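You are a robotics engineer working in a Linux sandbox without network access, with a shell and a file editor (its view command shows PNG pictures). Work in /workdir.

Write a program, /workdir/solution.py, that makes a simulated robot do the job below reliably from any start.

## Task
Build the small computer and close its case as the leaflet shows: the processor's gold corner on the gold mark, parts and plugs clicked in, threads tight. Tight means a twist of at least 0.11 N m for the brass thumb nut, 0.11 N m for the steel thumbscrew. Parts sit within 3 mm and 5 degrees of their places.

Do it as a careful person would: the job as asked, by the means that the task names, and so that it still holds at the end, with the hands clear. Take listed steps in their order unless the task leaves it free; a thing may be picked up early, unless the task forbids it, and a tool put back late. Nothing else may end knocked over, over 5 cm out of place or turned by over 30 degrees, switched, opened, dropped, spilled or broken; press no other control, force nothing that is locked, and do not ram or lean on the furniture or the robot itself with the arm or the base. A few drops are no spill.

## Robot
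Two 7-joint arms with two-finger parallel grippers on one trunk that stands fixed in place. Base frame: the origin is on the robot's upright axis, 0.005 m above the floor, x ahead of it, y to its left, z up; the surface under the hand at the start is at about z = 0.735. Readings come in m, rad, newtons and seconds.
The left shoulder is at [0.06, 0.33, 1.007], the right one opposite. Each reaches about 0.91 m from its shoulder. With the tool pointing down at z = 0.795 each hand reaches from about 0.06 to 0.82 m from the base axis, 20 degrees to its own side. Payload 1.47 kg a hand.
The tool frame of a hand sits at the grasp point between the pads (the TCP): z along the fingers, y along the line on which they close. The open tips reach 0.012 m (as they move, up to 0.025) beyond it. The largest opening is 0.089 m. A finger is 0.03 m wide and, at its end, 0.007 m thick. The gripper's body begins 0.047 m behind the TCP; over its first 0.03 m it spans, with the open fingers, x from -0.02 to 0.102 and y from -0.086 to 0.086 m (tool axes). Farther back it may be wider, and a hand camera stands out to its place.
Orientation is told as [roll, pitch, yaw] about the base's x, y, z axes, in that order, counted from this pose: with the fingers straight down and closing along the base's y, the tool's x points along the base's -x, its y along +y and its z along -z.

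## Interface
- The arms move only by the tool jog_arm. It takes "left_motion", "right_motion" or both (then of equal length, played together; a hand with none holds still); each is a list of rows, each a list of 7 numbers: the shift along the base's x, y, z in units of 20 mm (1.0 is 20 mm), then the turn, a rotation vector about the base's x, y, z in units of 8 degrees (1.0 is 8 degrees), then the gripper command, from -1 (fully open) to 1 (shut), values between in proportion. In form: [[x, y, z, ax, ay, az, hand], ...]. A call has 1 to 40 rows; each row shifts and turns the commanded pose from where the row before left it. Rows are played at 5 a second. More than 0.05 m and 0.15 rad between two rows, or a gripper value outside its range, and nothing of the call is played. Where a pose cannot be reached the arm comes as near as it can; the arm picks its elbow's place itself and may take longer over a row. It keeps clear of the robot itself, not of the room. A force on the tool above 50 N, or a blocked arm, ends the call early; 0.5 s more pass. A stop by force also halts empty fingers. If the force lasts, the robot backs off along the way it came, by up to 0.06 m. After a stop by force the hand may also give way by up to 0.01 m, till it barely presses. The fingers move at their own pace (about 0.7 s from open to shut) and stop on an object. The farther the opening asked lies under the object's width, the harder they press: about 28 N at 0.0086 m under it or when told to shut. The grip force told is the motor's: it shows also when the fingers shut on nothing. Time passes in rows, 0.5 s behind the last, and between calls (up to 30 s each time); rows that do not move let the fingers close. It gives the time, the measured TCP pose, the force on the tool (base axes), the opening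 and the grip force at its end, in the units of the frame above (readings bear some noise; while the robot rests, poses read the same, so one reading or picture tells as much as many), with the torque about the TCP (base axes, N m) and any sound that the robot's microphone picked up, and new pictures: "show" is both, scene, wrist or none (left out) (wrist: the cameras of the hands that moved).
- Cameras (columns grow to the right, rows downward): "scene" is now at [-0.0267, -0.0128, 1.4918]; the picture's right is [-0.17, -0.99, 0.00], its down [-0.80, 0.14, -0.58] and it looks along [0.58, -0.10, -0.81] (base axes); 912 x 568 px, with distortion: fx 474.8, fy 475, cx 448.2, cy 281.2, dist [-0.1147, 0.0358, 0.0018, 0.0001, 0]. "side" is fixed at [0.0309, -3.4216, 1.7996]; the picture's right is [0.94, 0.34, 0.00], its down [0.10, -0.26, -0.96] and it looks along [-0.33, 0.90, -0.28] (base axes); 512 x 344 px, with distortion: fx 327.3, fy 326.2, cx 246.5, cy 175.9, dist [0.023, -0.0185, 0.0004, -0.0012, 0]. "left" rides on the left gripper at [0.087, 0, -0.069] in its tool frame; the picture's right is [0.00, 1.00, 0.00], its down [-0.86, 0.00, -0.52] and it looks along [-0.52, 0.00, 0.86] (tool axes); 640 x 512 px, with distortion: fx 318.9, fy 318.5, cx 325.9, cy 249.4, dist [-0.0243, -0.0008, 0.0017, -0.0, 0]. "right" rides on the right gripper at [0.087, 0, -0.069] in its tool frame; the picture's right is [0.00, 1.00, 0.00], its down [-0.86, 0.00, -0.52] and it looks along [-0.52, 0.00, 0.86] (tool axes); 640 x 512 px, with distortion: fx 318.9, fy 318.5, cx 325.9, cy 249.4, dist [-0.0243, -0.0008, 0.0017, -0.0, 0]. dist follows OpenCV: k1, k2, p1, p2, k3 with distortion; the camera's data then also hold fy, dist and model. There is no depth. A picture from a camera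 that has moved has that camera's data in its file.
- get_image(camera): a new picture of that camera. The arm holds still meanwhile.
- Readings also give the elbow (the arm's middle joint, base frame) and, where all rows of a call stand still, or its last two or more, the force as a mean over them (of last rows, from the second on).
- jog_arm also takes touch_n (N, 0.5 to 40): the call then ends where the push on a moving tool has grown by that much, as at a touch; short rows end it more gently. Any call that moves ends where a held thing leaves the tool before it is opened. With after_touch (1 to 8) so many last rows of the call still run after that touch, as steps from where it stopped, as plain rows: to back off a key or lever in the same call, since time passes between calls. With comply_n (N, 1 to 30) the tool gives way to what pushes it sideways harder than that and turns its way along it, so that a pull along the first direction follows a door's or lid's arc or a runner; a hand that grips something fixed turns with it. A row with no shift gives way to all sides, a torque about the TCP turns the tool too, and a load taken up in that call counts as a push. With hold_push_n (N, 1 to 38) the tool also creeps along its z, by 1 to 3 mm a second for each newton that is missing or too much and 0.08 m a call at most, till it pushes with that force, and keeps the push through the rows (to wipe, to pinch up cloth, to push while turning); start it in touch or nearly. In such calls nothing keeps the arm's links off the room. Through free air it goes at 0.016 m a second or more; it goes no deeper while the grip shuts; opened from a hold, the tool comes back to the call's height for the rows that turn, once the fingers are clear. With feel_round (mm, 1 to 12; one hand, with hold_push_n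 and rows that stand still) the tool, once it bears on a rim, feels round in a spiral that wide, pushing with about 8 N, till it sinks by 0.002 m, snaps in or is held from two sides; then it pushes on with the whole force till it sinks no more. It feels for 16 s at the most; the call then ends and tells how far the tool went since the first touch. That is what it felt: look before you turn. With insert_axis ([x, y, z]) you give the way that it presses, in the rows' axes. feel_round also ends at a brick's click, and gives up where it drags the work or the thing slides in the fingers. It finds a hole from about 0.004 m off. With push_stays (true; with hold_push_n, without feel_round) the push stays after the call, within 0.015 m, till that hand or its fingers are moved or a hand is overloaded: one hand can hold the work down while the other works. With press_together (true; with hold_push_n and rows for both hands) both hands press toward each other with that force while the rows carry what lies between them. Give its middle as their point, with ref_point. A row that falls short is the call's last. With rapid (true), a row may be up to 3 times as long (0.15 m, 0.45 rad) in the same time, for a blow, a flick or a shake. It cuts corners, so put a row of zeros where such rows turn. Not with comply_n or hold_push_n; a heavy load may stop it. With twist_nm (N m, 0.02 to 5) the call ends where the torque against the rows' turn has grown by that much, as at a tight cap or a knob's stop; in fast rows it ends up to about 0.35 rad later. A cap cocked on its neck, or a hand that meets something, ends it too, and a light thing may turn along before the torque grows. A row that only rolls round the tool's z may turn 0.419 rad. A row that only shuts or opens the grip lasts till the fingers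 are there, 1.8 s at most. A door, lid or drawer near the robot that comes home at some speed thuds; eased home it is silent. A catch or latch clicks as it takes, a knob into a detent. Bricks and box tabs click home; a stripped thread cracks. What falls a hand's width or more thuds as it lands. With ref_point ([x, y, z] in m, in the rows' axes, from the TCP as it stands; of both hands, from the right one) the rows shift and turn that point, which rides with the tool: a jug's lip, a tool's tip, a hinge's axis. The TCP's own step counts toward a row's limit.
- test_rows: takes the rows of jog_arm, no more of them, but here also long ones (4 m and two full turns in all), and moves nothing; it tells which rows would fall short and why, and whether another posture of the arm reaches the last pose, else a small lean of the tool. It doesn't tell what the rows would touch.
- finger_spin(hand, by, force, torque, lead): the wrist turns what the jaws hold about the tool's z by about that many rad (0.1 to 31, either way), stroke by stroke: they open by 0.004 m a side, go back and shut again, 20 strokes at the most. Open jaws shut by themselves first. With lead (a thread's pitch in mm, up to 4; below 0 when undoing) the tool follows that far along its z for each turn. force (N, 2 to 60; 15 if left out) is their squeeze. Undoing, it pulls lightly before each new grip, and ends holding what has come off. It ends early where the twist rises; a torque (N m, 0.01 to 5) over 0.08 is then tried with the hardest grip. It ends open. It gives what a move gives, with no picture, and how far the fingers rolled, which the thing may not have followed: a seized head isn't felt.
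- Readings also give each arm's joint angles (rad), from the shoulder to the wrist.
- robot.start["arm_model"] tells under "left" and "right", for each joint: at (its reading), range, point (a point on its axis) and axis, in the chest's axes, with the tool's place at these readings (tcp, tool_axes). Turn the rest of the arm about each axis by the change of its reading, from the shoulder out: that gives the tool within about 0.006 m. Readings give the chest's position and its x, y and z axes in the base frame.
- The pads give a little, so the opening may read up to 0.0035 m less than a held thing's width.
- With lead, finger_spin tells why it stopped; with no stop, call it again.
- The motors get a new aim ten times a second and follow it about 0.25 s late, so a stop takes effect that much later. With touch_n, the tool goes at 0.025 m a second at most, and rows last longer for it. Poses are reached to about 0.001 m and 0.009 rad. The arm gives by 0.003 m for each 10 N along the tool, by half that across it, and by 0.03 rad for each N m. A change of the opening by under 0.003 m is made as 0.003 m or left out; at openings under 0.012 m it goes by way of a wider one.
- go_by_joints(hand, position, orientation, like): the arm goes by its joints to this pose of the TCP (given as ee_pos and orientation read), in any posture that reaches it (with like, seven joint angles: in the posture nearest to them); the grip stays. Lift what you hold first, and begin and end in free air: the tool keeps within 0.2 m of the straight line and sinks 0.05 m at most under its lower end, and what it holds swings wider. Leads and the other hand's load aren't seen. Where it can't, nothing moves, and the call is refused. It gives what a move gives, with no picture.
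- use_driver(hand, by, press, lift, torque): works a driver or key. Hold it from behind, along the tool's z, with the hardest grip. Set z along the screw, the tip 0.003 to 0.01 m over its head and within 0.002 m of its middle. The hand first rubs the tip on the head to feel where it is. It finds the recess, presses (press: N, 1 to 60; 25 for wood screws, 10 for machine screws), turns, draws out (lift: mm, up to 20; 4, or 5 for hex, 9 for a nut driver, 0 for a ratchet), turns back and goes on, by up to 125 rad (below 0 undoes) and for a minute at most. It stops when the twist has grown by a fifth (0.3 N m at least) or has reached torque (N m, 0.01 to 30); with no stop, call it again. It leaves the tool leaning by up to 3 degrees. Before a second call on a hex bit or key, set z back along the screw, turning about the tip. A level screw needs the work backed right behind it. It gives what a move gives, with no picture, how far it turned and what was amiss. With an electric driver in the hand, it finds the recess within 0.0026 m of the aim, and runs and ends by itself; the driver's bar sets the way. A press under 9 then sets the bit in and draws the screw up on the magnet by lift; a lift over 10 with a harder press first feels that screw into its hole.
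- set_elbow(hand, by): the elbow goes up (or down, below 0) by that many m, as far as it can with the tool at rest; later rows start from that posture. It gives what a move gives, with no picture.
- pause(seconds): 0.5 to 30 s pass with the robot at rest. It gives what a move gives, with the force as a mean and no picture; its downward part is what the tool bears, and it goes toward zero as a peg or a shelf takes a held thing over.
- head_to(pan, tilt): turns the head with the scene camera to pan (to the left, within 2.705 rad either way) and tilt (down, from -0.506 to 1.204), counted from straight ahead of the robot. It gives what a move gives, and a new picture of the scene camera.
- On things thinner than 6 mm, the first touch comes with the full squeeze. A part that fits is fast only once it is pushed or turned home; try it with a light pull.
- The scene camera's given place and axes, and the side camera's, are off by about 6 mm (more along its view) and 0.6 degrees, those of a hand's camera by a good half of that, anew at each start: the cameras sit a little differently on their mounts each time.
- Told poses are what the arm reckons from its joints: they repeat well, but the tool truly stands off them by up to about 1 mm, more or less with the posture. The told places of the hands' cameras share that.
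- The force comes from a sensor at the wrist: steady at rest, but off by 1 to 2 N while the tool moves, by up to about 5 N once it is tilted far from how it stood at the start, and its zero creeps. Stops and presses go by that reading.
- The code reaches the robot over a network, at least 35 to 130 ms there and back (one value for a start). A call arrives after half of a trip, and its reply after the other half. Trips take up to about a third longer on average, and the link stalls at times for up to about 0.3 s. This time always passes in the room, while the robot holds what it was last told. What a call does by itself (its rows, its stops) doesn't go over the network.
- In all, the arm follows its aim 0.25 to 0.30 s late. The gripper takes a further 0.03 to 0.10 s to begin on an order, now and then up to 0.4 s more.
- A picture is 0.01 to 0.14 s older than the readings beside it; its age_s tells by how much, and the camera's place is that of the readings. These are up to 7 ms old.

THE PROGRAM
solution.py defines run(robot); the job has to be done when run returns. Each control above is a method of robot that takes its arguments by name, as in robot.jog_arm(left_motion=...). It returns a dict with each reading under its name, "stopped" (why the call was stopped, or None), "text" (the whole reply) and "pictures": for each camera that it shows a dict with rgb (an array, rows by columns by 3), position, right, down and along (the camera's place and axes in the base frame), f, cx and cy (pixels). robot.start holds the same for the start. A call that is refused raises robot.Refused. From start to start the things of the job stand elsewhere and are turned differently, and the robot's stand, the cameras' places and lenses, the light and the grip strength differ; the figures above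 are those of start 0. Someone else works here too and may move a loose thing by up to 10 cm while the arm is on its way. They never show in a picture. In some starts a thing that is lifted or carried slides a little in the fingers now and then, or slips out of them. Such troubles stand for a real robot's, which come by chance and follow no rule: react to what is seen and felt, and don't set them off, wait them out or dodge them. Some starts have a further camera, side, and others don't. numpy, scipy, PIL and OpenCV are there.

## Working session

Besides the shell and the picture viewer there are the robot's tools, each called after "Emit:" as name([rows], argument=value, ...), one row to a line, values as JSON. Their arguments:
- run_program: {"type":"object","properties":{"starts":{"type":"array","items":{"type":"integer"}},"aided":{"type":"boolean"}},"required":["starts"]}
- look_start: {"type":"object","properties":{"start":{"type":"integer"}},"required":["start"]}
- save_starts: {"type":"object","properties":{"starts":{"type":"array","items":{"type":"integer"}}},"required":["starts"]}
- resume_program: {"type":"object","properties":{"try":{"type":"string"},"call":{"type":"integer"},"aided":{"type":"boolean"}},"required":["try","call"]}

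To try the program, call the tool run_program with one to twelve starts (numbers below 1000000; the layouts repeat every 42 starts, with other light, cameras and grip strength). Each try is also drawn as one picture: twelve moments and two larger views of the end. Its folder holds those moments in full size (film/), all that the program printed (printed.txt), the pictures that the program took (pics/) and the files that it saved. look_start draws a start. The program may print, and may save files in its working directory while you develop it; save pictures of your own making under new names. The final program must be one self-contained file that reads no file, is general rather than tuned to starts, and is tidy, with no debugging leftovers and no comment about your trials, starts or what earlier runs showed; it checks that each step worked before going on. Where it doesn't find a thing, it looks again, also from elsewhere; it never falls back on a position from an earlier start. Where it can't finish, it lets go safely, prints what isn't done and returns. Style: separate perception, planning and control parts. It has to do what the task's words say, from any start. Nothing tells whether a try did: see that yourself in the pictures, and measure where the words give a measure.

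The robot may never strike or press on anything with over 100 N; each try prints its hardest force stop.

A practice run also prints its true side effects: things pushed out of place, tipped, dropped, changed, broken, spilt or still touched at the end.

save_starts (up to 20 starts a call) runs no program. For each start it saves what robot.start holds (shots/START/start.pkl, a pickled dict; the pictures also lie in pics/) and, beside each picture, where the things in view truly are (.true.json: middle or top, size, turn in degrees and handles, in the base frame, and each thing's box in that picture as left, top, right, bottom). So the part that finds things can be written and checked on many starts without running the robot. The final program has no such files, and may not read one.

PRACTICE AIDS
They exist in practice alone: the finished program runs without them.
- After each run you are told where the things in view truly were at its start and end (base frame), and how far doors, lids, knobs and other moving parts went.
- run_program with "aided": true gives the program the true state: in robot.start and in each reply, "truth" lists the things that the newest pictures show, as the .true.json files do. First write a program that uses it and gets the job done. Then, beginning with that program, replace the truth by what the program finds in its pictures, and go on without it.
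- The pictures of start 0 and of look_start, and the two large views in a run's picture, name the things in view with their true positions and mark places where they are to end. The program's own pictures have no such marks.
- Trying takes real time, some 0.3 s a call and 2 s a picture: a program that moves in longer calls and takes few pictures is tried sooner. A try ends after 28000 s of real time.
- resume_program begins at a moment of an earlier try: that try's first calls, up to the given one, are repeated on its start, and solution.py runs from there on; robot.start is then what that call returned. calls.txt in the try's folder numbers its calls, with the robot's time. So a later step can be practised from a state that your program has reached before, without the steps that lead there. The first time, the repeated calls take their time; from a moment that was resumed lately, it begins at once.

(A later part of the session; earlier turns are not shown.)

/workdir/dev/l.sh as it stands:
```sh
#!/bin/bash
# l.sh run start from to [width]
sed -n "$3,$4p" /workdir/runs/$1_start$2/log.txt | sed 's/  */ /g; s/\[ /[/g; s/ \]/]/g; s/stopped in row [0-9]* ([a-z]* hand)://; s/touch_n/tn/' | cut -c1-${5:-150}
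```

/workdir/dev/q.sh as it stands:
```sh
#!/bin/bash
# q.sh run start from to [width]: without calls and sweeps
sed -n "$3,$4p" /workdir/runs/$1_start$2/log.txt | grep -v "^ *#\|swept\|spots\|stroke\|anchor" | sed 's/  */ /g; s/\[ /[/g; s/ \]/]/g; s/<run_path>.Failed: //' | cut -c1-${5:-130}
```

Emit:
run_program(starts=[42,43,44,45,46,47,48,49,50,51,52,53])

```text
start 42: the program ran to its end; ended at 2849 s after 1513 calls; force stops 0; side effects: none; picture: runs/022_start42/film.png
truly, at the start (base frame, m): black case hood middle [0.526, -0.434, 0.811], turned 178.0 degrees; square processor middle [0.415, 0.077, 0.753], turned -104.0 degrees; low fan cooler middle [0.463, 0.26, 0.755], turned -102.0 degrees; blue memory module middle [0.752, 0.386, 0.757], turned -113.0 degrees; blue memory module middle [0.737, 0.351, 0.757], turned -113.0 degrees; green network card middle [0.72, 0.305, 0.778], turned -113.0 degrees; red sound card middle [0.702, 0.263, 0.778], turned -113.0 degrees; solid-state disk middle [0.552, 0.373, 0.79], turned -108.0 degrees; solid-state disk middle [0.514, 0.386, 0.79], turned -108.0 degrees; solid-state disk middle [0.476, 0.398, 0.79], turned -108.0 degrees; clock cell middle [0.401, 0.022, 0.749], turned -104.0 degrees; brass thumb nut middle [0.733, 0.145, 0.742], turned -134.0 degrees; brass thumb nut middle [0.366, 0.149, 0.742], turned -28.0 degrees; orange heat sink middle [0.612, 0.466, 0.745], turned -45.0 degrees; white case fan middle [0.555, 0.182, 0.747], turned 76.0 degrees; black power plug middle [0.572, -0.214, 0.786], turned 76.0 degrees
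truly, at the end (base frame, m): black case hood middle [0.552, -0.059, 0.817], turned -104.0 degrees; low fan cooler middle [0.56, -0.007, 0.782], turned -104.0 degrees; green network card middle [0.644, 0.065, 0.789], turned -104.0 degrees; red sound card middle [0.635, 0.026, 0.789], turned -103.0 degrees; white case fan middle [0.654, -0.057, 0.815], turned -104.0 degrees; steel thumbscrew middle [0.633, -0.159, 0.861], turned -76.0 degrees; steel thumbscrew middle [0.67, -0.007, 0.861], turned -118.0 degrees; disk holder middle [0.513, 0.386, 0.75], turned -108.0 degrees
The computer is built and its case is closed.

start 43: the program ran to its end; ended at 2442 s after 1341 calls; force stops 0; side effects: none; picture: runs/022_start43/film.png
truly, at the start (base frame, m): black case hood middle [0.362, -0.483, 0.817], turned -97.0 degrees; square processor middle [0.362, 0.039, 0.76], turned -100.0 degrees; low fan cooler middle [0.479, 0.223, 0.761], turned -108.0 degrees; blue memory module middle [0.672, 0.253, 0.763], turned -110.0 degrees; blue memory module middle [0.659, 0.218, 0.763], turned -110.0 degrees; green network card middle [0.644, 0.171, 0.784], turned -110.0 degrees; red sound card middle [0.628, 0.128, 0.784], turned -110.0 degrees; solid-state disk middle [0.479, 0.342, 0.796], turned -122.0 degrees; solid-state disk middle [0.445, 0.363, 0.796], turned -122.0 degrees; solid-state disk middle [0.411, 0.384, 0.796], turned -122.0 degrees; clock cell middle [0.353, -0.017, 0.755], turned -100.0 degrees; brass thumb nut middle [0.312, 0.008, 0.748], turned 4.0 degrees; brass thumb nut middle [0.372, -0.085, 0.748], turned 171.0 degrees; orange heat sink middle [0.45, 0.125, 0.751], turned -173.0 degrees; white case fan middle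 [0.372, 0.143, 0.754], turned -31.0 degrees; black power plug middle [0.549, -0.259, 0.793], turned 80.0 degrees
truly, at the end (base frame, m): black case hood middle [0.519, -0.107, 0.823], turned -100.0 degrees; low fan cooler middle [0.523, -0.054, 0.788], turned -100.0 degrees; green network card middle [0.602, 0.024, 0.795], turned -100.0 degrees; red sound card middle [0.595, -0.016, 0.795], turned -100.0 degrees; solid-state disk middle [0.406, -0.214, 0.803], turned 81.0 degrees; solid-state disk middle [0.435, -0.219, 0.803], turned -100.0 degrees; solid-state disk middle [0.465, -0.224, 0.803], turned -100.0 degrees; white case fan middle [0.62, -0.097, 0.821], turned -100.0 degrees; steel thumbscrew middle [0.633, -0.046, 0.868], turned 158.0 degrees; steel thumbscrew middle [0.607, -0.2, 0.868], turned -111.0 degrees; disk holder middle [0.443, 0.363, 0.756], turned -120.0 degrees
The computer is built and its case is closed.

start 44: the program ran to its end; ended at 2755 s after 1530 calls; force stops 0; side effects: none; picture: runs/022_start44/film.png
truly, at the start (base frame, m): black case hood middle [0.713, -0.467, 0.819], turned 101.0 degrees; square processor middle [0.451, -0.046, 0.761], turned -81.0 degrees; low fan cooler middle [0.494, 0.225, 0.763], turned -15.0 degrees; blue memory module middle [0.666, 0.332, 0.765], turned -80.0 degrees; blue memory module middle [0.672, 0.295, 0.765], turned -80.0 degrees; green network card middle [0.681, 0.247, 0.786], turned -81.0 degrees; red sound card middle [0.689, 0.201, 0.786], turned -81.0 degrees; solid-state disk middle [0.537, 0.364, 0.798], turned -97.0 degrees; solid-state disk middle [0.498, 0.369, 0.798], turned -97.0 degrees; solid-state disk middle [0.458, 0.374, 0.798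], turned -97.0 degrees; clock cell middle [0.46, -0.103, 0.757], turned -81.0 degrees; brass thumb nut middle [0.409, 0.031, 0.75], turned 18.0 degrees; brass thumb nut middle [0.468, -0.306, 0.754], turned 10.0 degrees; orange heat sink middle [0.465, 0.128, 0.753], turned -86.0 degrees; white case fan middle [0.38, 0.176, 0.755], turned 98.0 degrees; black power plug middle [0.706, -0.223, 0.794], turned 96.0 degrees
truly, at the end (base frame, m): black case hood middle [0.635, -0.083, 0.825], turned -84.0 degrees; low fan cooler middle [0.625, -0.033, 0.79], turned 96.0 degrees; green network card middle [0.679, 0.064, 0.797], turned -84.0 degrees; red sound card middle [0.683, 0.024, 0.797], turned -83.0 degrees; clock cell middle [0.54, -0.019, 0.769], turned -83.0 degrees; white case fan middle [0.73, -0.047, 0.823], turned -84.0 degrees; steel thumbscrew middle [0.728, 0.005, 0.869], turned -158.0 degrees; steel thumbscrew middle [0.745, -0.15, 0.869], turned 106.0 degrees; disk holder middle [0.496, 0.369, 0.758], turned -98.0 degrees
The computer is built and its case is closed.

start 45: the program ran to its end; ended at 1319 s after 782 calls; force stops 0; side effects: none; picture: runs/022_start45/film.png
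truly, at the start (base frame, m): black case hood middle [0.459, -0.449, 0.823], turned 87.0 degrees; square processor middle [0.3, 0.134, 0.766], turned -84.0 degrees; low fan cooler middle [0.316, 0.317, 0.767], turned 107.0 degrees; blue memory module middle [0.56, 0.517, 0.769], turned -81.0 degrees; blue memory module middle [0.566, 0.479, 0.769], turned -81.0 degrees; green network card middle [0.575, 0.431, 0.79], turned -81.0 degrees; red sound card middle [0.582, 0.386, 0.79], turned -81.0 degrees; solid-state disk middle [0.437, 0.47, 0.802], turned -105.0 degrees; solid-state disk middle [0.398, 0.481, 0.802], turned -105.0 degrees; solid-state disk middle [0.36, 0.491, 0.802], turned -105.0 degrees; clock cell middle [0.306, 0.077, 0.761], turned -84.0 degrees; brass thumb nut middle [0.299, 0.189, 0.754], turned -51.0 degrees; brass thumb nut middle [0.434, -0.202, 0.754], turned 119.0 degrees; orange heat sink middle [0.337, 0.24, 0.757], turned -83.0 degrees; white case fan middle [0.595, 0.276, 0.76], turned 12.0 degrees; black power plug middle [0.56, -0.103, 0.799], turned 96.0 degrees
truly, at the end (base frame, m): black case hood middle [0.459, -0.449, 0.823], turned 87.0 degrees; low fan cooler middle [0.316, 0.317, 0.767], turned 107.0 degrees; blue memory module middle [0.56, 0.517, 0.769], turned -81.0 degrees; blue memory module middle [0.566, 0.479, 0.769], turned -81.0 degrees; green network card middle [0.575, 0.431, 0.79], turned -81.0 degrees; red sound card middle [0.582, 0.386, 0.79], turned -81.0 degrees; solid-state disk middle [0.437, 0.47, 0.802], turned -105.0 degrees; solid-state disk middle [0.398, 0.481, 0.802], turned -105.0 degrees; solid-state disk middle [0.36, 0.491, 0.802], turned -105.0 degrees; clock cell middle [0.306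, 0.077, 0.761], turned -84.0 degrees; brass thumb nut middle [0.434, -0.202, 0.754], turned 119.0 degrees; orange heat sink middle [0.337, 0.24, 0.757], turned -83.0 degrees; white case fan middle [0.595, 0.276, 0.76], turned 12.0 degrees; black power plug middle [0.56, -0.103, 0.799], turned 96.0 degrees; red data plug middle [0.509, -0.109, 0.797], turned 153.0 degrees; steel thumbscrew middle [0.364, -0.204, 0.756], turned -172.0 degrees
Gave up, as the processor was not found.
Not done: processor, cooler, rear thumb nut, front thumb nut, clock cell, heat sink, left memory module, right memory module, sound card, network card, case fan, data plug, power plug, rear disk, middle disk, front disk, hood, left thumbscrew, right thumbscrew.

start 46: the program ran to its end; ended at 2709 s after 1473 calls; force stops 0; side effects: none; picture: runs/022_start46/film.png
truly, at the start (base frame, m): black case hood middle [0.637, -0.426, 0.822], turned 81.0 degrees; square processor middle [0.363, 0.107, 0.765], turned -74.0 degrees; low fan cooler middle [0.443, 0.553, 0.766], turned -34.0 degrees; blue memory module middle [0.598, 0.405, 0.768], turned -74.0 degrees; blue memory module middle [0.608, 0.369, 0.768], turned -74.0 degrees; green network card middle [0.623, 0.322, 0.789], turned -74.0 degrees; red sound card middle [0.636, 0.278, 0.789], turned -74.0 degrees; solid-state disk middle [0.457, 0.418, 0.801], turned -46.0 degrees; solid-state disk middle [0.428, 0.39, 0.801], turned -46.0 degrees; solid-state disk middle [0.399, 0.362, 0.801], turned -46.0 degrees; clock cell middle [0.379, 0.052, 0.76], turned -74.0 degrees; brass thumb nut middle [0.405, -0.135, 0.754], turned 9.0 degrees; brass thumb nut middle [0.46, -0.185, 0.753], turned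 108.0 degrees; orange heat sink middle [0.405, 0.24, 0.756], turned -22.0 degrees; white case fan middle [0.739, 0.071, 0.759], turned 99.0 degrees; black power plug middle [0.66, -0.105, 0.798], turned 104.0 degrees
truly, at the end (base frame, m): black case hood middle [0.544, 0.013, 0.828], turned -76.0 degrees; low fan cooler middle [0.527, 0.063, 0.793], turned 104.0 degrees; red sound card middle [0.578, 0.127, 0.8], turned -76.0 degrees; solid-state disk middle [0.483, -0.13, 0.808], turned -77.0 degrees; solid-state disk middle [0.512, -0.123, 0.808], turned -76.0 degrees; solid-state disk middle [0.541, -0.116, 0.808], turned -76.0 degrees; white case fan middle [0.634, 0.062, 0.826], turned -76.0 degrees; steel thumbscrew middle [0.662, -0.038, 0.873], turned 26.0 degrees; steel thumbscrew middle [0.625, 0.114, 0.873], turned -34.0 degrees; disk holder middle [0.428, 0.39, 0.761], turned -46.0 degrees; card holder middle [0.617, 0.337, 0.76], turned -74.0 degrees
The computer is built and its case is closed.

start 47: the program ran to its end; ended at 2771 s after 1483 calls; force stops 0; side effects: none; picture: runs/022_start47/film.png
truly, at the start (base frame, m): black case hood middle [0.728, -0.437, 0.812], turned -164.0 degrees; square processor middle [0.476, 0.129, 0.755], turned -97.0 degrees; low fan cooler middle [0.496, 0.256, 0.756], turned 128.0 degrees; blue memory module middle [0.706, 0.443, 0.758], turned -93.0 degrees; blue memory module middle [0.704, 0.405, 0.758], turned -93.0 degrees; green network card middle [0.702, 0.356, 0.779], turned -93.0 degrees; red sound card middle [0.7, 0.31, 0.779], turned -93.0 degrees; solid-state disk middle [0.558, 0.389, 0.791], turned -101.0 degrees; solid-state disk middle [0.519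, 0.396, 0.791], turned -101.0 degrees; solid-state disk middle [0.479, 0.403, 0.791], turned -101.0 degrees; clock cell middle [0.469, 0.073, 0.75], turned -97.0 degrees; brass thumb nut middle [0.397, -0.069, 0.744], turned 3.0 degrees; brass thumb nut middle [0.416, -0.215, 0.744], turned -4.0 degrees; orange heat sink middle [0.691, 0.186, 0.746], turned 109.0 degrees; white case fan middle [0.625, 0.245, 0.766], turned -99.0 degrees; black power plug middle [0.658, -0.191, 0.788], turned 82.0 degrees
truly, at the end (base frame, m): black case hood middle [0.593, -0.04, 0.818], turned -98.0 degrees; low fan cooler middle [0.597, 0.013, 0.783], turned -98.0 degrees; red sound card middle [0.668, 0.053, 0.791], turned -99.0 degrees; white case fan middle [0.694, -0.028, 0.817], turned -99.0 degrees; steel thumbscrew middle [0.683, -0.131, 0.863], turned 125.0 degrees; disk holder middle [0.518, 0.396, 0.751], turned -100.0 degrees
The computer is built and its case is closed.

start 48: the program ran to its end; ended at 2839 s after 1577 calls; force stops 0; side effects: none; picture: runs/022_start48/film.png
truly, at the start (base frame, m): black case hood middle [0.479, -0.437, 0.815], turned 151.0 degrees; square processor middle [0.367, 0.122, 0.757], turned -98.0 degrees; low fan cooler middle [0.396, 0.243, 0.759], turned 35.0 degrees; blue memory module middle [0.679, 0.404, 0.761], turned -99.0 degrees; blue memory module middle [0.673, 0.366, 0.761], turned -99.0 degrees; green network card middle [0.667, 0.318, 0.782], turned -99.0 degrees; red sound card middle [0.66, 0.272, 0.782], turned -99.0 degrees; solid-state disk middle [0.529, 0.408, 0.794], turned -82.0 degrees; solid-state disk middle [0.489, 0.402, 0.794], turned -82.0 degrees; solid-state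 disk middle [0.45, 0.396, 0.794], turned -82.0 degrees; clock cell middle [0.359, 0.065, 0.752], turned -98.0 degrees; brass thumb nut middle [0.258, -0.316, 0.746], turned 155.0 degrees; brass thumb nut middle [0.318, 0.071, 0.747], turned -88.0 degrees; orange heat sink middle [0.619, 0.191, 0.749], turned -111.0 degrees; white case fan middle [0.725, 0.167, 0.751], turned -87.0 degrees; black power plug middle [0.539, -0.193, 0.79], turned 79.0 degrees
truly, at the end (base frame, m): black case hood middle [0.514, -0.04, 0.821], turned -101.0 degrees; low fan cooler middle [0.519, 0.012, 0.786], turned -101.0 degrees; green network card middle [0.6, 0.088, 0.793], turned -101.0 degrees; red sound card middle [0.592, 0.049, 0.793], turned -101.0 degrees; white case fan middle [0.615, -0.033, 0.819], turned -102.0 degrees; steel thumbscrew middle [0.629, 0.017, 0.865], turned 121.0 degrees; steel thumbscrew middle [0.599, -0.136, 0.865], turned 36.0 degrees; disk holder middle [0.489, 0.402, 0.754], turned -81.0 degrees
The computer is built and its case is closed.

start 49: the program ran to its end; ended at 2747 s after 1496 calls; force stops 0; side effects: none; picture: runs/022_start49/film.png
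truly, at the start (base frame, m): black case hood middle [0.507, -0.434, 0.823], turned -84.0 degrees; square processor middle [0.356, 0.095, 0.765], turned -81.0 degrees; low fan cooler middle [0.403, 0.239, 0.767], turned -103.0 degrees; blue memory module middle [0.574, 0.436, 0.769], turned -82.0 degrees; blue memory module middle [0.579, 0.398, 0.769], turned -82.0 degrees; green network card middle [0.588, 0.35, 0.79], turned -82.0 degrees; red sound card middle [0.594, 0.305, 0.79], turned -82.0 degrees; solid-state disk middle [0.45, 0.386, 0.802], turned -115.0 degrees; solid-state disk middle [0.414, 0.403, 0.802], turned -115.0 degrees; solid-state disk middle [0.377, 0.42, 0.802], turned -115.0 degrees; clock cell middle [0.366, 0.038, 0.76], turned -81.0 degrees; brass thumb nut middle [0.394, -0.229, 0.754], turned 83.0 degrees; brass thumb nut middle [0.306, 0.159, 0.754], turned -78.0 degrees; orange heat sink middle [0.545, 0.235, 0.757], turned -110.0 degrees; white case fan middle [0.274, 0.305, 0.759], turned 80.0 degrees; black power plug middle [0.617, -0.157, 0.798], turned 98.0 degrees
truly, at the end (base frame, m): black case hood middle [0.543, -0.019, 0.829], turned -82.0 degrees; low fan cooler middle [0.532, 0.032, 0.794], turned 98.0 degrees; green network card middle [0.584, 0.13, 0.801], turned -82.0 degrees; red sound card middle [0.589, 0.09, 0.801], turned -83.0 degrees; steel thumbscrew middle [0.634, 0.072, 0.873], turned 5.0 degrees; steel thumbscrew middle [0.655, -0.083, 0.873], turned -92.0 degrees; disk holder middle [0.413, 0.403, 0.762], turned -115.0 degrees; card holder middle [0.583, 0.368, 0.76], turned -82.0 degrees
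The computer is built and its case is closed.

start 50: the program ran to its end; ended at 2831 s after 1522 calls; force stops 0; side effects: none; picture: runs/022_start50/film.png
truly, at the start (base frame, m): black case hood middle [0.606, -0.389, 0.816], turned 175.0 degrees; square processor middle [0.489, 0.135, 0.759], turned -104.0 degrees; low fan cooler middle [0.611, 0.315, 0.76], turned -106.0 degrees; blue memory module middle [0.814, 0.431, 0.762], turned -100.0 degrees; blue memory module middle [0.807, 0.393, 0.762], turned -100.0 degrees; green network card middle [0.801, 0.345, 0.783], turned -100.0 degrees; red sound card middle [0.793, 0.299, 0.783], turned -100.0 degrees; solid-state disk middle [0.653, 0.469, 0.795], turned -80.0 degrees; solid-state disk middle [0.614, 0.462, 0.795], turned -80.0 degrees; solid-state disk middle [0.574, 0.455, 0.795], turned -80.0 degrees; clock cell middle [0.475, 0.08, 0.754], turned -104.0 degrees; brass thumb nut middle [0.514, 0.366, 0.747], turned -54.0 degrees; brass thumb nut middle [0.48, -0.034, 0.747], turned -8.0 degrees; orange heat sink middle [0.51, 0.281, 0.75], turned -34.0 degrees; white case fan middle [0.578, 0.241, 0.753], turned -8.0 degrees; black power plug middle [0.658, -0.164, 0.792], turned 76.0 degrees
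truly, at the end (base frame, m): black case hood middle [0.639, -0.01, 0.822], turned -104.0 degrees; low fan cooler middle [0.646, 0.043, 0.787], turned -104.0 degrees; green network card middle [0.731, 0.115, 0.794], turned -103.0 degrees; red sound card middle [0.722, 0.076, 0.794], turned -104.0 degrees; solid-state disk middle [0.518, -0.108, 0.802], turned 76.0 degrees; solid-state disk middle [0.548, -0.115, 0.802], turned -104.0 degrees; solid-state disk middle [0.577, -0.122, 0.802], turned 76.0 degrees; clock cell middle [0.572, 0.085, 0.767], turned 76.0 degrees; orange heat sink middle [0.61, 0.13, 0.767], turned -105.0 degrees; steel thumbscrew middle [0.757, 0.042, 0.867], turned 22.0 degrees; steel thumbscrew middle [0.72, -0.109, 0.867], turned 2.0 degrees
The computer is built and its case is closed.

start 51: the program ran to its end; ended at 2506 s after 1376 calls; force stops 0; side effects: none; picture: runs/022_start51/film.png
truly, at the start (base frame, m): black case hood middle [0.65, -0.421, 0.806], turned 40.0 degrees; square processor middle [0.334, 0.025, 0.749], turned -80.0 degrees; low fan cooler middle [0.409, 0.228, 0.75], turned -178.0 degrees; blue memory module middle [0.51, 0.438, 0.752], turned -75.0 degrees; blue memory module middle [0.52, 0.402, 0.752], turned -75.0 degrees; green network card middle [0.534, 0.355, 0.773], turned -75.0 degrees; red sound card middle [0.545, 0.31, 0.773], turned -75.0 degrees; solid-state disk middle [0.342, 0.342, 0.785], turned -94.0 degrees; solid-state disk middle [0.302, 0.345, 0.785], turned -94.0 degrees; solid-state disk middle [0.262, 0.348, 0.785], turned -94.0 degrees; clock cell middle [0.344, -0.031, 0.744], turned -80.0 degrees; brass thumb nut middle [0.291, 0.239, 0.737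], turned 114.0 degrees; brass thumb nut middle [0.33, -0.162, 0.739], turned -36.0 degrees; orange heat sink middle [0.496, 0.153, 0.74], turned 18.0 degrees; white case fan middle [0.331, 0.154, 0.743], turned -73.0 degrees; black power plug middle [0.612, -0.192, 0.782], turned 100.0 degrees
truly, at the end (base frame, m): black case hood middle [0.65, -0.421, 0.806], turned 40.0 degrees; low fan cooler middle [0.486, -0.015, 0.777], turned 100.0 degrees; blue memory module middle [0.499, -0.089, 0.763], turned -80.0 degrees; blue memory module middle [0.495, -0.066, 0.763], turned -80.0 degrees; green network card middle [0.534, 0.085, 0.784], turned -80.0 degrees; red sound card middle [0.541, 0.046, 0.784], turned -80.0 degrees; solid-state disk middle [0.429, -0.204, 0.792], turned -80.0 degrees; solid-state disk middle [0.459, -0.199, 0.792], turned 100.0 degrees; solid-state disk middle [0.488, -0.194, 0.792], turned 100.0 degrees; clock cell middle [0.4, -0.006, 0.756], turned -79.0 degrees; brass thumb nut middle [0.529, -0.007, 0.785], turned -151.0 degrees; brass thumb nut middle [0.443, -0.022, 0.785], turned 33.0 degrees; orange heat sink middle [0.417, 0.05, 0.757], turned 101.0 degrees; white case fan middle [0.592, -0.022, 0.81], turned -80.0 degrees; black power plug middle [0.529, -0.113, 0.763], turned 100.0 degrees; red data plug middle [0.448, -0.127, 0.762], turned 98.0 degrees
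Gave up, as the fingers have no room to take the left thumbscrew.
Not done: hood, left thumbscrew, right thumbscrew.

start 52: the program ran to its end; ended at 2687 s after 1424 calls; force stops 0; side effects: none; picture: runs/022_start52/film.png
truly, at the start (base frame, m): black case hood middle [0.651, -0.392, 0.824], turned 180.0 degrees; square processor middle [0.358, 0.055, 0.766], turned -78.0 degrees; low fan cooler middle [0.322, 0.228, 0.768], turned 114.0 degrees; blue memory module middle [0.532, 0.454, 0.77], turned -59.0 degrees; blue memory module middle [0.552, 0.421, 0.77], turned -59.0 degrees; green network card middle [0.578, 0.38, 0.791], turned -59.0 degrees; red sound card middle [0.602, 0.34, 0.791], turned -59.0 degrees; solid-state disk middle [0.367, 0.359, 0.803], turned -87.0 degrees; solid-state disk middle [0.327, 0.357, 0.803], turned -87.0 degrees; solid-state disk middle [0.287, 0.355, 0.803], turned -87.0 degrees; clock cell middle [0.37, -0.001, 0.762], turned -78.0 degrees; brass thumb nut middle [0.412, -0.013, 0.755], turned -167.0 degrees; brass thumb nut middle [0.452, -0.184, 0.755], turned -17.0 degrees; orange heat sink middle [0.421, 0.17, 0.758], turned -146.0 degrees; white case fan middle [0.602, 0.22, 0.76], turned 113.0 degrees; black power plug middle [0.641, -0.154, 0.799], turned 102.0 degrees
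truly, at the end (base frame, m): black case hood middle [0.557, -0.023, 0.83], turned -78.0 degrees; green network card middle [0.586, 0.129, 0.802], turned -77.0 degrees; red sound card middle [0.594, 0.09, 0.802], turned -77.0 degrees; white case fan middle [0.647, 0.024, 0.828], turned -78.0 degrees; steel thumbscrew middle [0.673, -0.077, 0.874], turned -153.0 degrees; steel thumbscrew middle [0.64, 0.076, 0.874], turned 138.0 degrees; disk holder middle [0.327, 0.357, 0.763], turned -87.0 degrees; card holder middle [0.568, 0.393, 0.761], turned -59.0 degrees
The computer is built and its case is closed.

start 53: the program ran to its end; ended at 2901 s after 1607 calls; force stops 0; side effects: none; picture: runs/022_start53/film.png
truly, at the start (base frame, m): black case hood middle [0.568, -0.422, 0.814], turned -122.0 degrees; square processor middle [0.41, 0.166, 0.757], turned -95.0 degrees; low fan cooler middle [0.495, 0.335, 0.758], turned -78.0 degrees; blue memory module middle [0.676, 0.476, 0.76], turned -89.0 degrees; blue memory module middle [0.676, 0.438, 0.76], turned -89.0 degrees; green network card middle [0.679, 0.389, 0.781], turned -89.0 degrees; red sound card middle [0.679, 0.343, 0.781], turned -89.0 degrees; solid-state disk middle [0.539, 0.476, 0.793], turned -92.0 degrees; solid-state disk middle [0.499, 0.477, 0.793], turned -92.0 degrees; solid-state disk middle [0.459, 0.479, 0.793], turned -92.0 degrees; clock cell middle [0.405, 0.11, 0.752], turned -95.0 degrees; brass thumb nut middle [0.331, -0.1, 0.745], turned -8.0 degrees; brass thumb nut middle [0.374, -0.152, 0.745], turned -89.0 degrees; orange heat sink middle [0.475, 0.249, 0.748], turned -87.0 degrees; white case fan middle [0.659, 0.241, 0.751], turned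 -124.0 degrees; black power plug middle [0.594, -0.15, 0.79], turned 82.0 degrees
truly, at the end (base frame, m): black case hood middle [0.559, 0.001, 0.82], turned -98.0 degrees; low fan cooler middle [0.561, 0.054, 0.785], turned 82.0 degrees; green network card middle [0.637, 0.134, 0.792], turned -97.0 degrees; red sound card middle [0.632, 0.095, 0.792], turned -97.0 degrees; white case fan middle [0.66, 0.014, 0.818], turned -98.0 degrees; steel thumbscrew middle [0.671, 0.065, 0.865], turned -109.0 degrees; steel thumbscrew middle [0.65, -0.089, 0.865], turned 68.0 degrees; disk holder middle [0.498, 0.477, 0.753], turned -92.0 degrees
The computer is built and its case is closed.
```

```bash
cd /workdir; cat dev/ev.py | head -30; python3 dev/ev.py 022 | cut -c1-420
```

```text
import sys,glob,re
# ev.py RUN [start...]: event chains per part
AB={'it slipped out of the fingers':'slip','the fingers met something':'met','the fingers missed it':'miss'}
for f in sorted(glob.glob(f'/workdir/runs/{sys.argv[1]}_start*/log.txt'),key=lambda f:int(f.split('start')[1].split('/')[0])):
    s=f.split('start')[1].split('/')[0]
    if sys.argv[2:] and s not in sys.argv[2:]: continue
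    P={}; part='survey'; hand=''
    for i,l in enumerate(open(f),1):
        k=None
        if l.startswith('PART'): part=l[5:].split(' cpu')[0]; P.setdefault(part,[f'@{i}'])
        elif l.startswith('FAILED'):
            k=l.strip().split(': ',1)[-1]; k=AB.get(k) or next((w for w in ('no room','not found','not click','not go in','not fast','stopped','refused','no free way','no grip','caught','not be told','thread') if w in k),k[:40]); k=k.upper().replace(' ','_')+f'@{i}'
            if P.get(part,[''])[-1]=='D' and k.startswith('SLIP'): k=None
        elif l.startswith('DROP'): k='D'
        elif l.startswith('  trace'): k='t'
        elif l.startswith('  spots') and part!='survey': k='c'
        elif l.startswith('  hand over'): k='ho'
        elif l.startswith('  set aside'): k='aside'
        elif l.startswith('  draw'): k='draw'
        elif l.startswith('  nudge'): k='nudge'
        elif l.startswith('  seat'): k='seat'
        elif l.startswith('GAVE UP'): k='***'
        if k and (k!=P.setdefault(part,['@0'])[-1]): P[part].append(k)
    for p,v in P.items():
        if set(v[1:])-{'seat','ho'}: print(s,p,*v)
42 cooler @132 c seat NOT_GO_IN@196 seat
42 power plug @1129 ho seat NOT_CLICK@1222 seat
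42 left thumbscrew @1462 ho seat SLIP@1519 t c ho seat
42 right thumbscrew @1725 c ho seat
44 rear thumb nut @171 MET@192 c ho seat
44 hood @1355 MET@1370 c aside seat
44 right thumbscrew @1631 c ho seat SLIP@1713 t ho seat
45 processor @97 seat SLIP@119 t MISS@156 t MISS@198 t MISS@242 t nudge NO_ROOM@274 t nudge NO_ROOM@306 t nudge NO_ROOM@342 t nudge NO_ROOM@374 t nudge NO_ROOM@490 t nudge NO_ROOM@596 t nudge NO_ROOM@705 t c t c NOT_FOUND@826
46 front thumb nut @359 SLIP@374 t ho seat
46 case fan @920 draw ho seat
46 left thumbscrew @1399 c ho STOPPED@1437 ho STOPPED@1443 ho STOPPED@1449 aside t ho seat
46 right thumbscrew @1660 c ho seat
47 hood @1327 draw aside seat
47 left thumbscrew @1400 c ho seat
47 right thumbscrew @1589 ho seat NOT_GO_IN@1665 seat STOPPED@1708 seat STOPPED@1723 seat STOPPED@1736 seat STOPPED@1749 seat STOPPED@1762 seat STOPPED@1775 seat
48 processor @96 seat SLIP@115 t ho seat SLIP@223 t ho MISS@280 ho seat
48 power plug @1255 SLIP@1270 t MET@1296 t ho seat
49 rear thumb nut @174 ho SLIP@192 t SLIP@226 t ho seat
49 sound card @860 seat SLIP@878 t ho seat
49 case fan @1032 ho IT_FOUND_NO_WAY_THERE;_NOTHING_MOVED@1053 t ho seat
49 hood @1466 seat NOT_FAST@1500 c
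50 clock cell @545 seat SLIP@564 t ho seat
50 sound card @843 seat NOT_CLICK@906 seat
50 network card @955 seat SLIP@973 STOPPED@976 t ho seat
50 left thumbscrew @1532 c ho seat
50 right thumbscrew @1738 ho seat NOT_GO_IN@1799 seat
51 case fan @927 ho seat NOT_GO_IN@1029 seat
51 hood @1416 SLIP@1435 t c draw NO_ROOM@1553 c NO_ROOM@1610 NO_ROOM@1612 c nudge NO_ROOM@1639 c NO_ROOM@1699 c NO_ROOM@1712 c NO_ROOM@1731 c NO_ROOM@1772 c NO_ROOM@1793 c NO_ROOM@1812 c NO_ROOM@1876
52 rear thumb nut @182 MISS@203 c ho seat
52 left thumbscrew @1397 c ho seat
53 cooler @151 seat SLIP@168 t seat
53 data plug @1033 ho seat NOT_GO_IN@1093 seat NOT_GO_IN@1129 seat
53 hood @1455 c aside c seat
53 left thumbscrew @1566 c ho seat
53 right thumbscrew @1786 c ho seat
```

View /workdir/runs/022_start45/film.png

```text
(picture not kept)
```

```bash
cd /workdir; dev/q.sh 022 45 97 345 200 | cut -c1-200 | head -90; ls runs/022_start45/t_*; cat dev/tr.py
```

```text
PART processor cpu 60
 pick right 1 cost 0.05 width 38.0 open 55.9 [299.3 134. 789.3 -180. 0. 6.1]
 follow tray near 0.61 far 0.61 c 0.74 n 389 moved [0.16 -0.08 -0. -0. -0. -0.11]
 follow processor near 0.52 far 0.52 c 0.71 n 252 moved [0.07 0.02 -0.1 0. 0.01 0.03]
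 seat cost 0.03 open 55.9 [479. 87.6 795.2 -180. 0.1 6.1]
FAILED it slipped out of the fingers
PART processor cpu 61
 trace [([500, 58], 0.53)]
search tray (0.61 s0.56 c0.78 p0.00 n1017 [312. 13. 755.])
 at home processor s0.22 c0.96 p-0.21 n489 [-2.51 1.91 -0.91 -0.57 0.36 0.75]
search processor (0.41 s0.27 c0.73 p0.69 n653 [497. 66. 774.]) (0.15 s0.29 c0.04 p0.73 n362 [497. 67. 771.])
search processor (0.96 s0.53 c0.94 p0.66 n649 [492. 72. 772.]) (0.94 s0.54 c0.92 p0.60 n588 [492. 72. 772.]) (0.93 s0.55 c0.93 p0.55 n520 [492. 72. 771.])
 settle processor 0.52 0.53 [-0.33 -0.18 0.03 -0.06 -0.03 -0.58] [-0.47 -0.18 0.06 -0.31 2.46 -0.37]
 orient processor [0. 5.02 0. 0.]
 pick right 5 cost 5.16 width 38.0 open 55.9 [488.6 73.2 797. 173.9 -3.1 44.9]
 follow processor near 0.61 far 0.67 c 0.83 n 246 moved [0.18 -0.05 2.32 -1.45 1.17 -0.42]
FAILED the fingers missed it
PART processor cpu 68
 trace [([386, 334], 0.57), ([365, 436], 0.52), ([476, 91], 0.26)]
search processor (0.81 s0.49 c0.92 p0.51 n582 [476. 89. 772.]) (0.17 s0.40 c0.02 p0.53 n368 [477. 89. 770.])
search processor (0.08 s0.06 c0.66 p0.61 n554 [368. 433. 756.]) (0.07 s0.06 c0.62 p0.50 n589 [374. 434. 760.]) (0.06 s0.05 c0.64 p0.61 n507 [368. 435. 756.])
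 settle processor 0.49 0.52 [-0.01 -0.01 0.01 -0. 0. 0.02] [0.04 -0.25 -0.87 -3.44 -1.5 0.27]
 orient processor [8.66 0. 0. 0.]
 pick left 5 cost 4.88 width 38.0 open 55.9 [476.4 89.4 797.3 -179.5 0.3 50.9]
 follow processor near 0.51 far 0.51 c 0.94 n 238 moved [0.43 0.29 0.77 -0.23 -0.08 -0.5]
FAILED the fingers missed it
PART processor cpu 75
 trace [([479, 91], 0.23), ([380, 430], 0.18), ([326, 133], 0.15)]
search processor (0.92 s0.55 c0.94 p0.48 n676 [482. 85. 771.]) (0.17 s0.41 c0.02 p0.48 n386 [482. 86. 771.])
search processor (0.90 s0.56 c0.92 p0.45 n689 [482. 85. 771.]) (0.89 s0.55 c0.92 p0.45 n674 [482. 85. 771.]) (0.86 s0.54 c0.92 p0.45 n663 [482. 85. 771.])
 settle processor 0.55 0.56 [-0.03 0. -0. -0. -0. -0.01] [0.03 -0.03 0.03 -0.29 0.11 0.06]
 orient processor [0. 6.91 0. 0.]
 pick right 5 cost 10.69 width 38.0 open 41.0 [481.2 85.2 796.4 178.1 -0.8 50.2]
 follow processor near 0.73 far 0.73 c 0.84 n 237 moved [-0.39 0.34 0.95 0.18 0.65 0.01]
FAILED the fingers missed it
PART processor cpu 84
 trace [([473, 91], 0.28), ([323, 133], 0.15)]
search processor (0.78 s0.54 c0.93 p0.55 n651 [477. 91. 770.]) (0.16 s0.42 c0.02 p0.53 n390 [478. 89. 770.])
search processor (0.79 s0.54 c0.96 p0.54 n650 [477. 91. 770.]) (0.78 s0.54 c0.94 p0.55 n660 [477. 91. 770.]) (0.78 s0.54 c0.94 p0.53 n670 [477. 91. 771.])
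 settle processor 0.54 0.54 [0.01 -0.01 -0.01 0. -0. -0.01] [0.03 -0.02 0.05 -0.08 -0.06 -0.]
 orient processor [0. 0. 6.98 0.]
 nudge left [477.3 90.6 797.1 180. 0. -129.3] [-28.5 -34.83 0.]
FAILED the fingers have no room to take the processor
PART processor cpu 91
 trace [([473, 91], 0.26), ([323, 133], 0.15)]
search processor (0.58 s0.48 c0.94 p0.48 n543 [476. 89. 770.]) (0.14 s0.45 c0.02 p0.53 n386 [477. 89. 770.])
search processor (0.63 s0.54 c0.92 p0.48 n561 [476. 89. 770.]) (0.62 s0.53 c0.93 p0.48 n663 [476. 89. 770.]) (0.62 s0.52 c0.93 p0.49 n607 [476. 89. 770.])
 settle processor 0.52 0.53 [-0.02 -0.14 0. -0. -0. 0.13] [0.07 -0.15 0.26 -0.1 -0.62 0.02]
 orient processor [0. 0. 0. 6.8]
 nudge left [475.9 88.8 796.4 180. 0. -39.] [-28.3 -34.99 0.]
FAILED the fingers have no room to take the processor
PART processor cpu 99
 trace [([473, 88], 0.26), ([383, 430], 0.19), ([323, 133], 0.15)]
search processor (0.49 s0.48 c0.90 p0.51 n660 [475. 87. 771.]) (0.12 s0.45 c0.02 p0.54 n392 [476. 87. 769.])
search processor (0.50 s0.48 c0.93 p0.51 n581 [475. 87. 771.]) (0.50 s0.48 c0.93 p0.50 n659 [475. 87. 771.]) (0.49 s0.48 c0.91 p0.51 n647 [475. 87. 771.])
 settle processor 0.49 0.49 [-0.02 0.02 -0.01 -0. 0. 0.01] [-0.07 0.03 -0.06 0.02 0.61 0.]
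 orient processor [0. 0. 6.9 0.]
 nudge left [474.7 87. 797.3 -180. 0. -127.7] [-27.53 -35.6 0.]
FAILED the fingers have no room to take the processor
PART processor cpu 107
runs/022_start45/t_095_processor.pkl
runs/022_start45/t_142_processor.pkl
runs/022_start45/t_186_processor.pkl
runs/022_start45/t_225_processor.pkl
runs/022_start45/t_257_processor.pkl
runs/022_start45/t_296_processor.pkl
runs/022_start45/t_328_processor.pkl
runs/022_start45/t_369_processor.pkl
runs/022_start45/t_408_processor.pkl
runs/022_start45/t_440_processor.pkl
runs/022_start45/t_479_processor.pkl
runs/022_start45/t_511_processor.pkl
runs/022_start45/t_543_processor.pkl
runs/022_start45/t_588_processor.pkl
runs/022_start45/t_620_processor.pkl
runs/022_start45/t_652_processor.pkl
runs/022_start45/t_697_processor.pkl
runs/022_start45/t_741_processor.pkl
exec(open('/workdir/dev/lab.py').read()); exec(open('/workdir/dev/fake.py').read())
note_fit=note_trace=lambda *a:None
def traces(run,tag=''): return sorted(glob.glob(f'/workdir/runs/{run}/t_*{tag}*.pkl'),key=lambda f:int(f.split('/t_')[1].split('_')[0]))
def load_trace(f):
    """builder in the state of a trace dump"""
    global log
    d=pickle.load(open(f,'rb')); D=os.path.dirname(f); i=int(D.split('start')[1]); M=pickle.load(open(D+'/cal.pkl','rb'))[0]
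    keep,log=log,lambda *a:None; B,S,P,_=state(i); log=keep
    for t,(T,home,seated,misses) in zip(S.things,d['things']):
        t.T,t.misses=T,misses
        if isinstance(t,Part): t.home,t.seated=home,seated
    p=next(p for p in S.parts if p.name==d['part']); lv=functools.lru_cache(None)(lambda n:load_view(glob.glob(f'{D}/v_{n:03d}_*')[0],M))
    V=[lv(n) for n in d['views']]; pairs=[(lv(a),lv(b)) for a,b in d['pairs']]
    return B,S,p,V,pairs,d['former']
def truth(f,V):
    out={}
    for v in V:
        u=os.path.dirname(f)+'/u_%03d.pkl'%v.n
        if os.path.exists(u):
            t=pickle.load(open(u,'rb')); out.update({str(x.get('middle')):x for x in (t if isinstance(t,list) else sum(t.values(),[]))})
    return list(out.values())
def crop(v,point,half,S=None,sc=None,size=300):
    c=v.project(np.array(point)); r=int(half*v.K[0,0]/np.linalg.norm(v.eye-point)); x,y=np.clip(c,r,(640-r,512-r)).astype(int)
    return overlay(v,S or TRAY.at(shift(z=-5)),sc or FLOOR,crop=(x-r,y-r,x+r,y+r),size=size,dots=S is not None)
if __name__=='__main__' and sys.argv[0].endswith('tr.py'):
    ims=[]; o=dict(a.split('=') for a in sys.argv[1:] if '=' in a); k=int(o.get('k',2))
    for a in (a for a in sys.argv[2:] if '=' not in a):
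        s,tag,n=a.split(':'); f=traces(f'{sys.argv[1]}_start{s}',tag)[int(n)]; B,S,p,V,pairs,former=load_trace(f)
        log=(lambda *a:print(*a)) if 'v' in o else lambda *a:None
        tr=Trace(p,former,pairs,S.bench.placed,S.scenery(p)); m=S.find(p,V,tr); print(a,'merit %.2f'%m,(p.centre*1e3).round(),pp(p.T)[3:],'home' if p.home else '')
        at=p.centre if m>LEAST_MERIT or not tr.spots else tr.spots[0]
        W=sorted(V,key=lambda v:np.linalg.norm(v.eye-at))[:k]
        ims+=[crop(v,at,p.size+0.025,p.placed if j==0 else None,S.scenery(p),int(o.get('size',300))) for j,v in enumerate(W)]
    mont(ims,int(o.get('cols',4)),1)
```

```bash
cd /workdir; export OMP_NUM_THREADS=1; python3 dev/tr.py 022 45:processor:0 45:processor:1 45:processor:2 45:processor:3 k=3 size=330 cols=3; dev/l.sh 022 45 105 158 200 | cut -c1-190 | grep -E "#|FAIL" | tail -42
```

```text
 #65 t=146.7 R go_ p [203.3 268.5 1078.6] err [0.5 0.3 -0.2] F [-0.3 -0.1 0.3] w 0.0 
 #67 t=148.0 R jog p [203.2 268.4 1078.6] err [0.4 0.2 -0.2] F [-0.4 -0.1 0.3] w 55.6 
 #68 t=150.1 R go_ p [252.7 210.6 1013.5] err [0.5 0.2 0.3] F [0. 0.1 -0.1] w 55.6 
 #69 t=151.6 R go_ p [299.3 134. 844.5] err [-0. 0.1 0.2] F [0.1 0.2 0.6] w 55.6 
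 #71 t=152.8 R jog p [299.3 134.1 824.4] err [-0.5 0.2 0.2] F [0. 0.2 0.] w 55.6 
 #72 t=155.4 R jog {'tn': 6} p [299.3 133.8 789.2] err [-0.5 -0.1 0.] F [0.2 -0.2 0.5] w 55.6 
 #73 t=156.6 R jog p [299.3 133.8 789.4] err [-0.5 -0.1 0.2] F [0.2 -0.2 0.3] w 37.6 
 #74 t=158.6 R jog {'tn': 14} p [298.9 133.8 819.5] err [-0.9 -0.1 0.3] F [0. -0.2 0.] w 37.6 
 #75 t=160.5 R go_ p [299.8 133.5 888.] err [0.3 0.2 -0.9] F [-0.1 0.2 -0.2] w 37.6 
 #76 t=161.7 R go_ p [479.5 87.2 855.7] err [0.5 -0.4 -0.7] F [0.2 0.3 -0.5] w 37.6 
 #77 t=162.8 R jog p [479. 87.4 806.1] err [0. -0.2 -0.3] F [0.3 -0.1 0.6] w 0.0  the held thing left the tool 
FAILED <run_path>.Failed: it slipped out of the fingers
 #78 t=163.9 R jog p [478.8 87.4 856.6] err [-0.2 0. 0.5] F [0. -0.2 0.6] w 0.0 
 #79 t=167.0 R go_ p [273. -140.1 1100.3] err [0.1 0.4 0.5] F [-0.2 -0.1 0.1] w 0.0 
 #81 t=168.7 R go_ p [410.7 8.9 1100.7] err [1.2 1.2 0.8] F [0.4 0.4 0.5] w 0.0 
 #83 t=170.7 R go_ p [428. 121.3 1099.] err [0.2 0.9 -0.3] F [0.1 -0.2 0.1] w 0.0 
 #85 t=172.3 R go_ p [283.7 184.3 1158.3] err [0.4 0.7 0.1] F [-0.2 -0.4 0.] w 0.0 
 #86 t=173.7 R go_ p [202.6 268.5 1077.7] err [-0.2 0.3 -1.] F [0. 0. 0.3] w 0.0 
 #88 t=177.6 R go_ p [400.4 -289.5 1170.3] err [0.4 0.5 0.3] F [-0.2 0.1 -0.1] w 0.0 
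 #89 t=178.7 R go_ p [399.6 -431. 1130.1] err [-0.4 -1. 0.1] F [0.4 -0.5 -0.2] w 0.0 
 #90 t=181.6 L go_ p [418.8 -1.4 957.8] err [0.9 0.6 -0.] F [0.2 0. 0.3] w 0.0 
 #92 t=183.6 L go_ p [418. 119.9 958.] err [0.1 -1.5 0.2] F [0.1 -0.1 0.2] w 0.0 
 #94 t=185.7 L go_ p [510.1 58.2 958.3] err [-0.3 -1.5 0.5] F [-0.1 -0.2 0.1] w 0.0 {'UNLIKE': [-0.15, 0.01, 0.15, -0.01, 0.01, 0.0, -0.0]}
 #96 t=191.3 R jog p [400.4 -430. 1130.2] err [0.4 0. 0.2] F [0. 0.1 0.2] w 56.0 
 #97 t=193.6 L go_ p [399.8 339.4 1130.1] err [-0.2 -0.6 0.1] F [0.1 0. 0.3] w 0.0 
 #98 t=195.7 R go_ p [482.2 76.1 921.2] err [-0.2 0.9 -0.4] F [0.2 -0.2 0.8] w 56.0 
 #99 t=196.7 R go_ p [482.1 75.8 852.1] err [-0.3 0.6 0.5] F [0.5 0.1 0.1] w 56.0 
 #101 t=197.6 R jog p [486.6 76.1 834.8] err [0.5 0.1 0.7] F [0.1 -0.4 0.7] w 56.0 
 #102 t=200.2 R jog {'tn': 6} p [489.8 74.2 799.] err [0.5 0.4 -0.4] F [0.4 0.3 0.2] w 56.0 
 #103 t=201.8 R jog p [490. 74.7 800.5] err [0.7 0.9 1.1] F [0.4 0.2 3.1] w 0.0 
 #104 t=203.3 R jog p [489.6 74.3 799.4] err [0.3 0.5 0.] F [0.5 -0.8 2.1] w 56.0 
 #105 t=204.5 R jog {'tn': 6} p [489.8 74.3 799.1] err [0.3 0.6 1.7] F [-0.5 -0.6 3.7] w 56.4 
 #106 t=205.7 R jog p [489.9 74.7 798.5] err [0.4 1. 1.1] F [-0.9 0.2 3.6] w 0.0 
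 #107 t=206.9 R jog p [490.2 74.1 797.3] err [0.7 0.4 -0.1] F [0.9 -0.5 1.8] w 56.0 
 #108 t=209.9 R jog {'tn': 7} p [485.4 77.7 852.] err [1. 0.5 -0.] F [0.1 0. 0.1] w 55.6 
FAILED <run_path>.Failed: the fingers missed it
 #109 t=211.1 R jog p [485.4 77.7 851.8] err [1. 0.5 -0.2] F [0.3 -0.4 0.3] w 0.0 Traceback (most recent call last):
  File "/workdir/dev/tr.py", line 28, in <module>
    s,tag,n=a.split(':'); f=traces(f'{sys.argv[1]}_start{s}',tag)[int(n)]; B,S,p,V,pairs,former=load_trace(f)
                                                                                                ~~~~~~~~~~^^^
  File "/workdir/dev/tr.py", line 8, in load_trace
    keep,log=log,lambda *a:None; B,S,P,_=state(i); log=keep
                                         ~~~~~^^^
  File "<string>", line 53, in state
  File "<string>", line 5, in __init__
FileNotFoundError: [Errno 2] No such file or directory: '/workdir/known/45_start.pkl'
```

View /tmp/m.png

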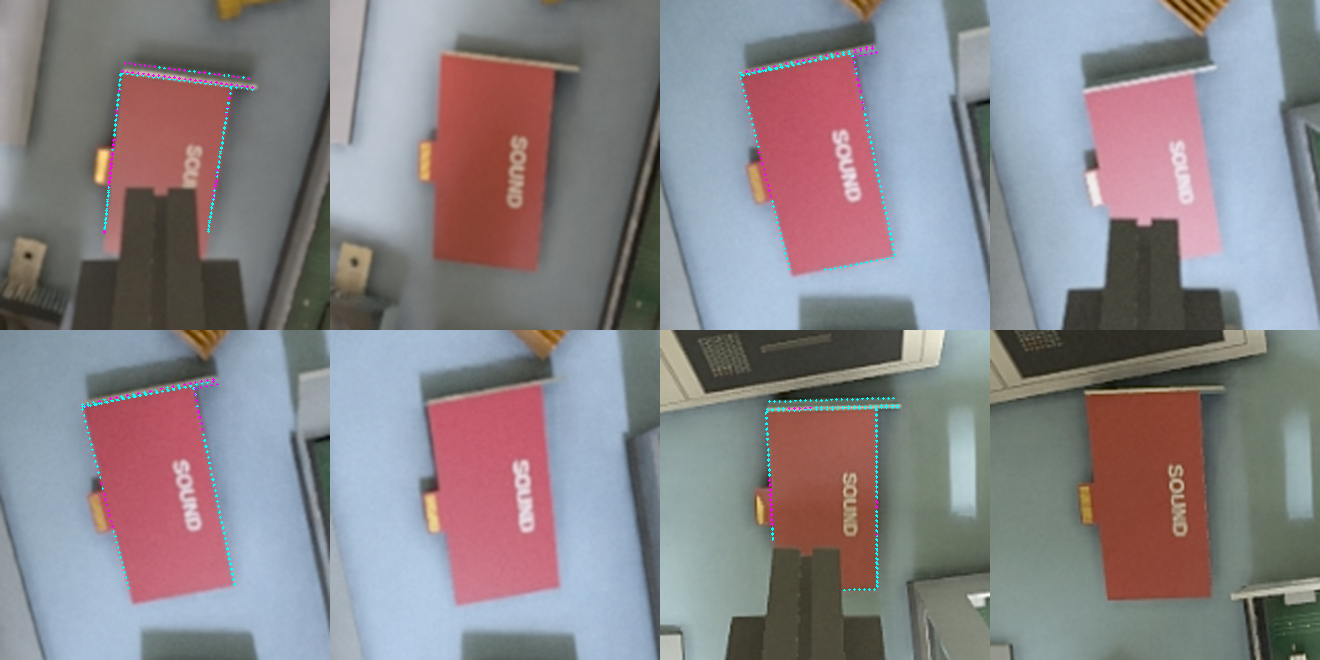

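```bash
cd /workdir; export OMP_NUM_THREADS=1; cat dev/keep.sh; dev/keep.sh 022; ls known | wc -l; python3 dev/tr.py 022 45:processor:0 45:processor:1 45:processor:2 45:processor:3 k=3 size=330 cols=3 && echo ok
```

```text
#!/bin/bash
# copies the surveys of a run into known/
for d in /workdir/runs/$1_start*; do n=${d##*start}; [ -f $d/known.pkl ] && cp $d/known.pkl /workdir/known/$n.pkl && cp $d/known_start.pkl /workdir/known/${n}_start.pkl; done
85
45:processor:0 merit 0.96 [491.  72. 772.] [-6.1 -3.1 44.9] 
45:processor:1 merit 0.81 [476.  89. 772.] [ 0.5  0.3 50.9] 
45:processor:2 merit 0.92 [482.  85. 771.] [-1.9 -0.8 50.2] 
45:processor:3 merit 0.78 [477.  91. 770.] [-0.9 -0.1 50.7] 
ok
```

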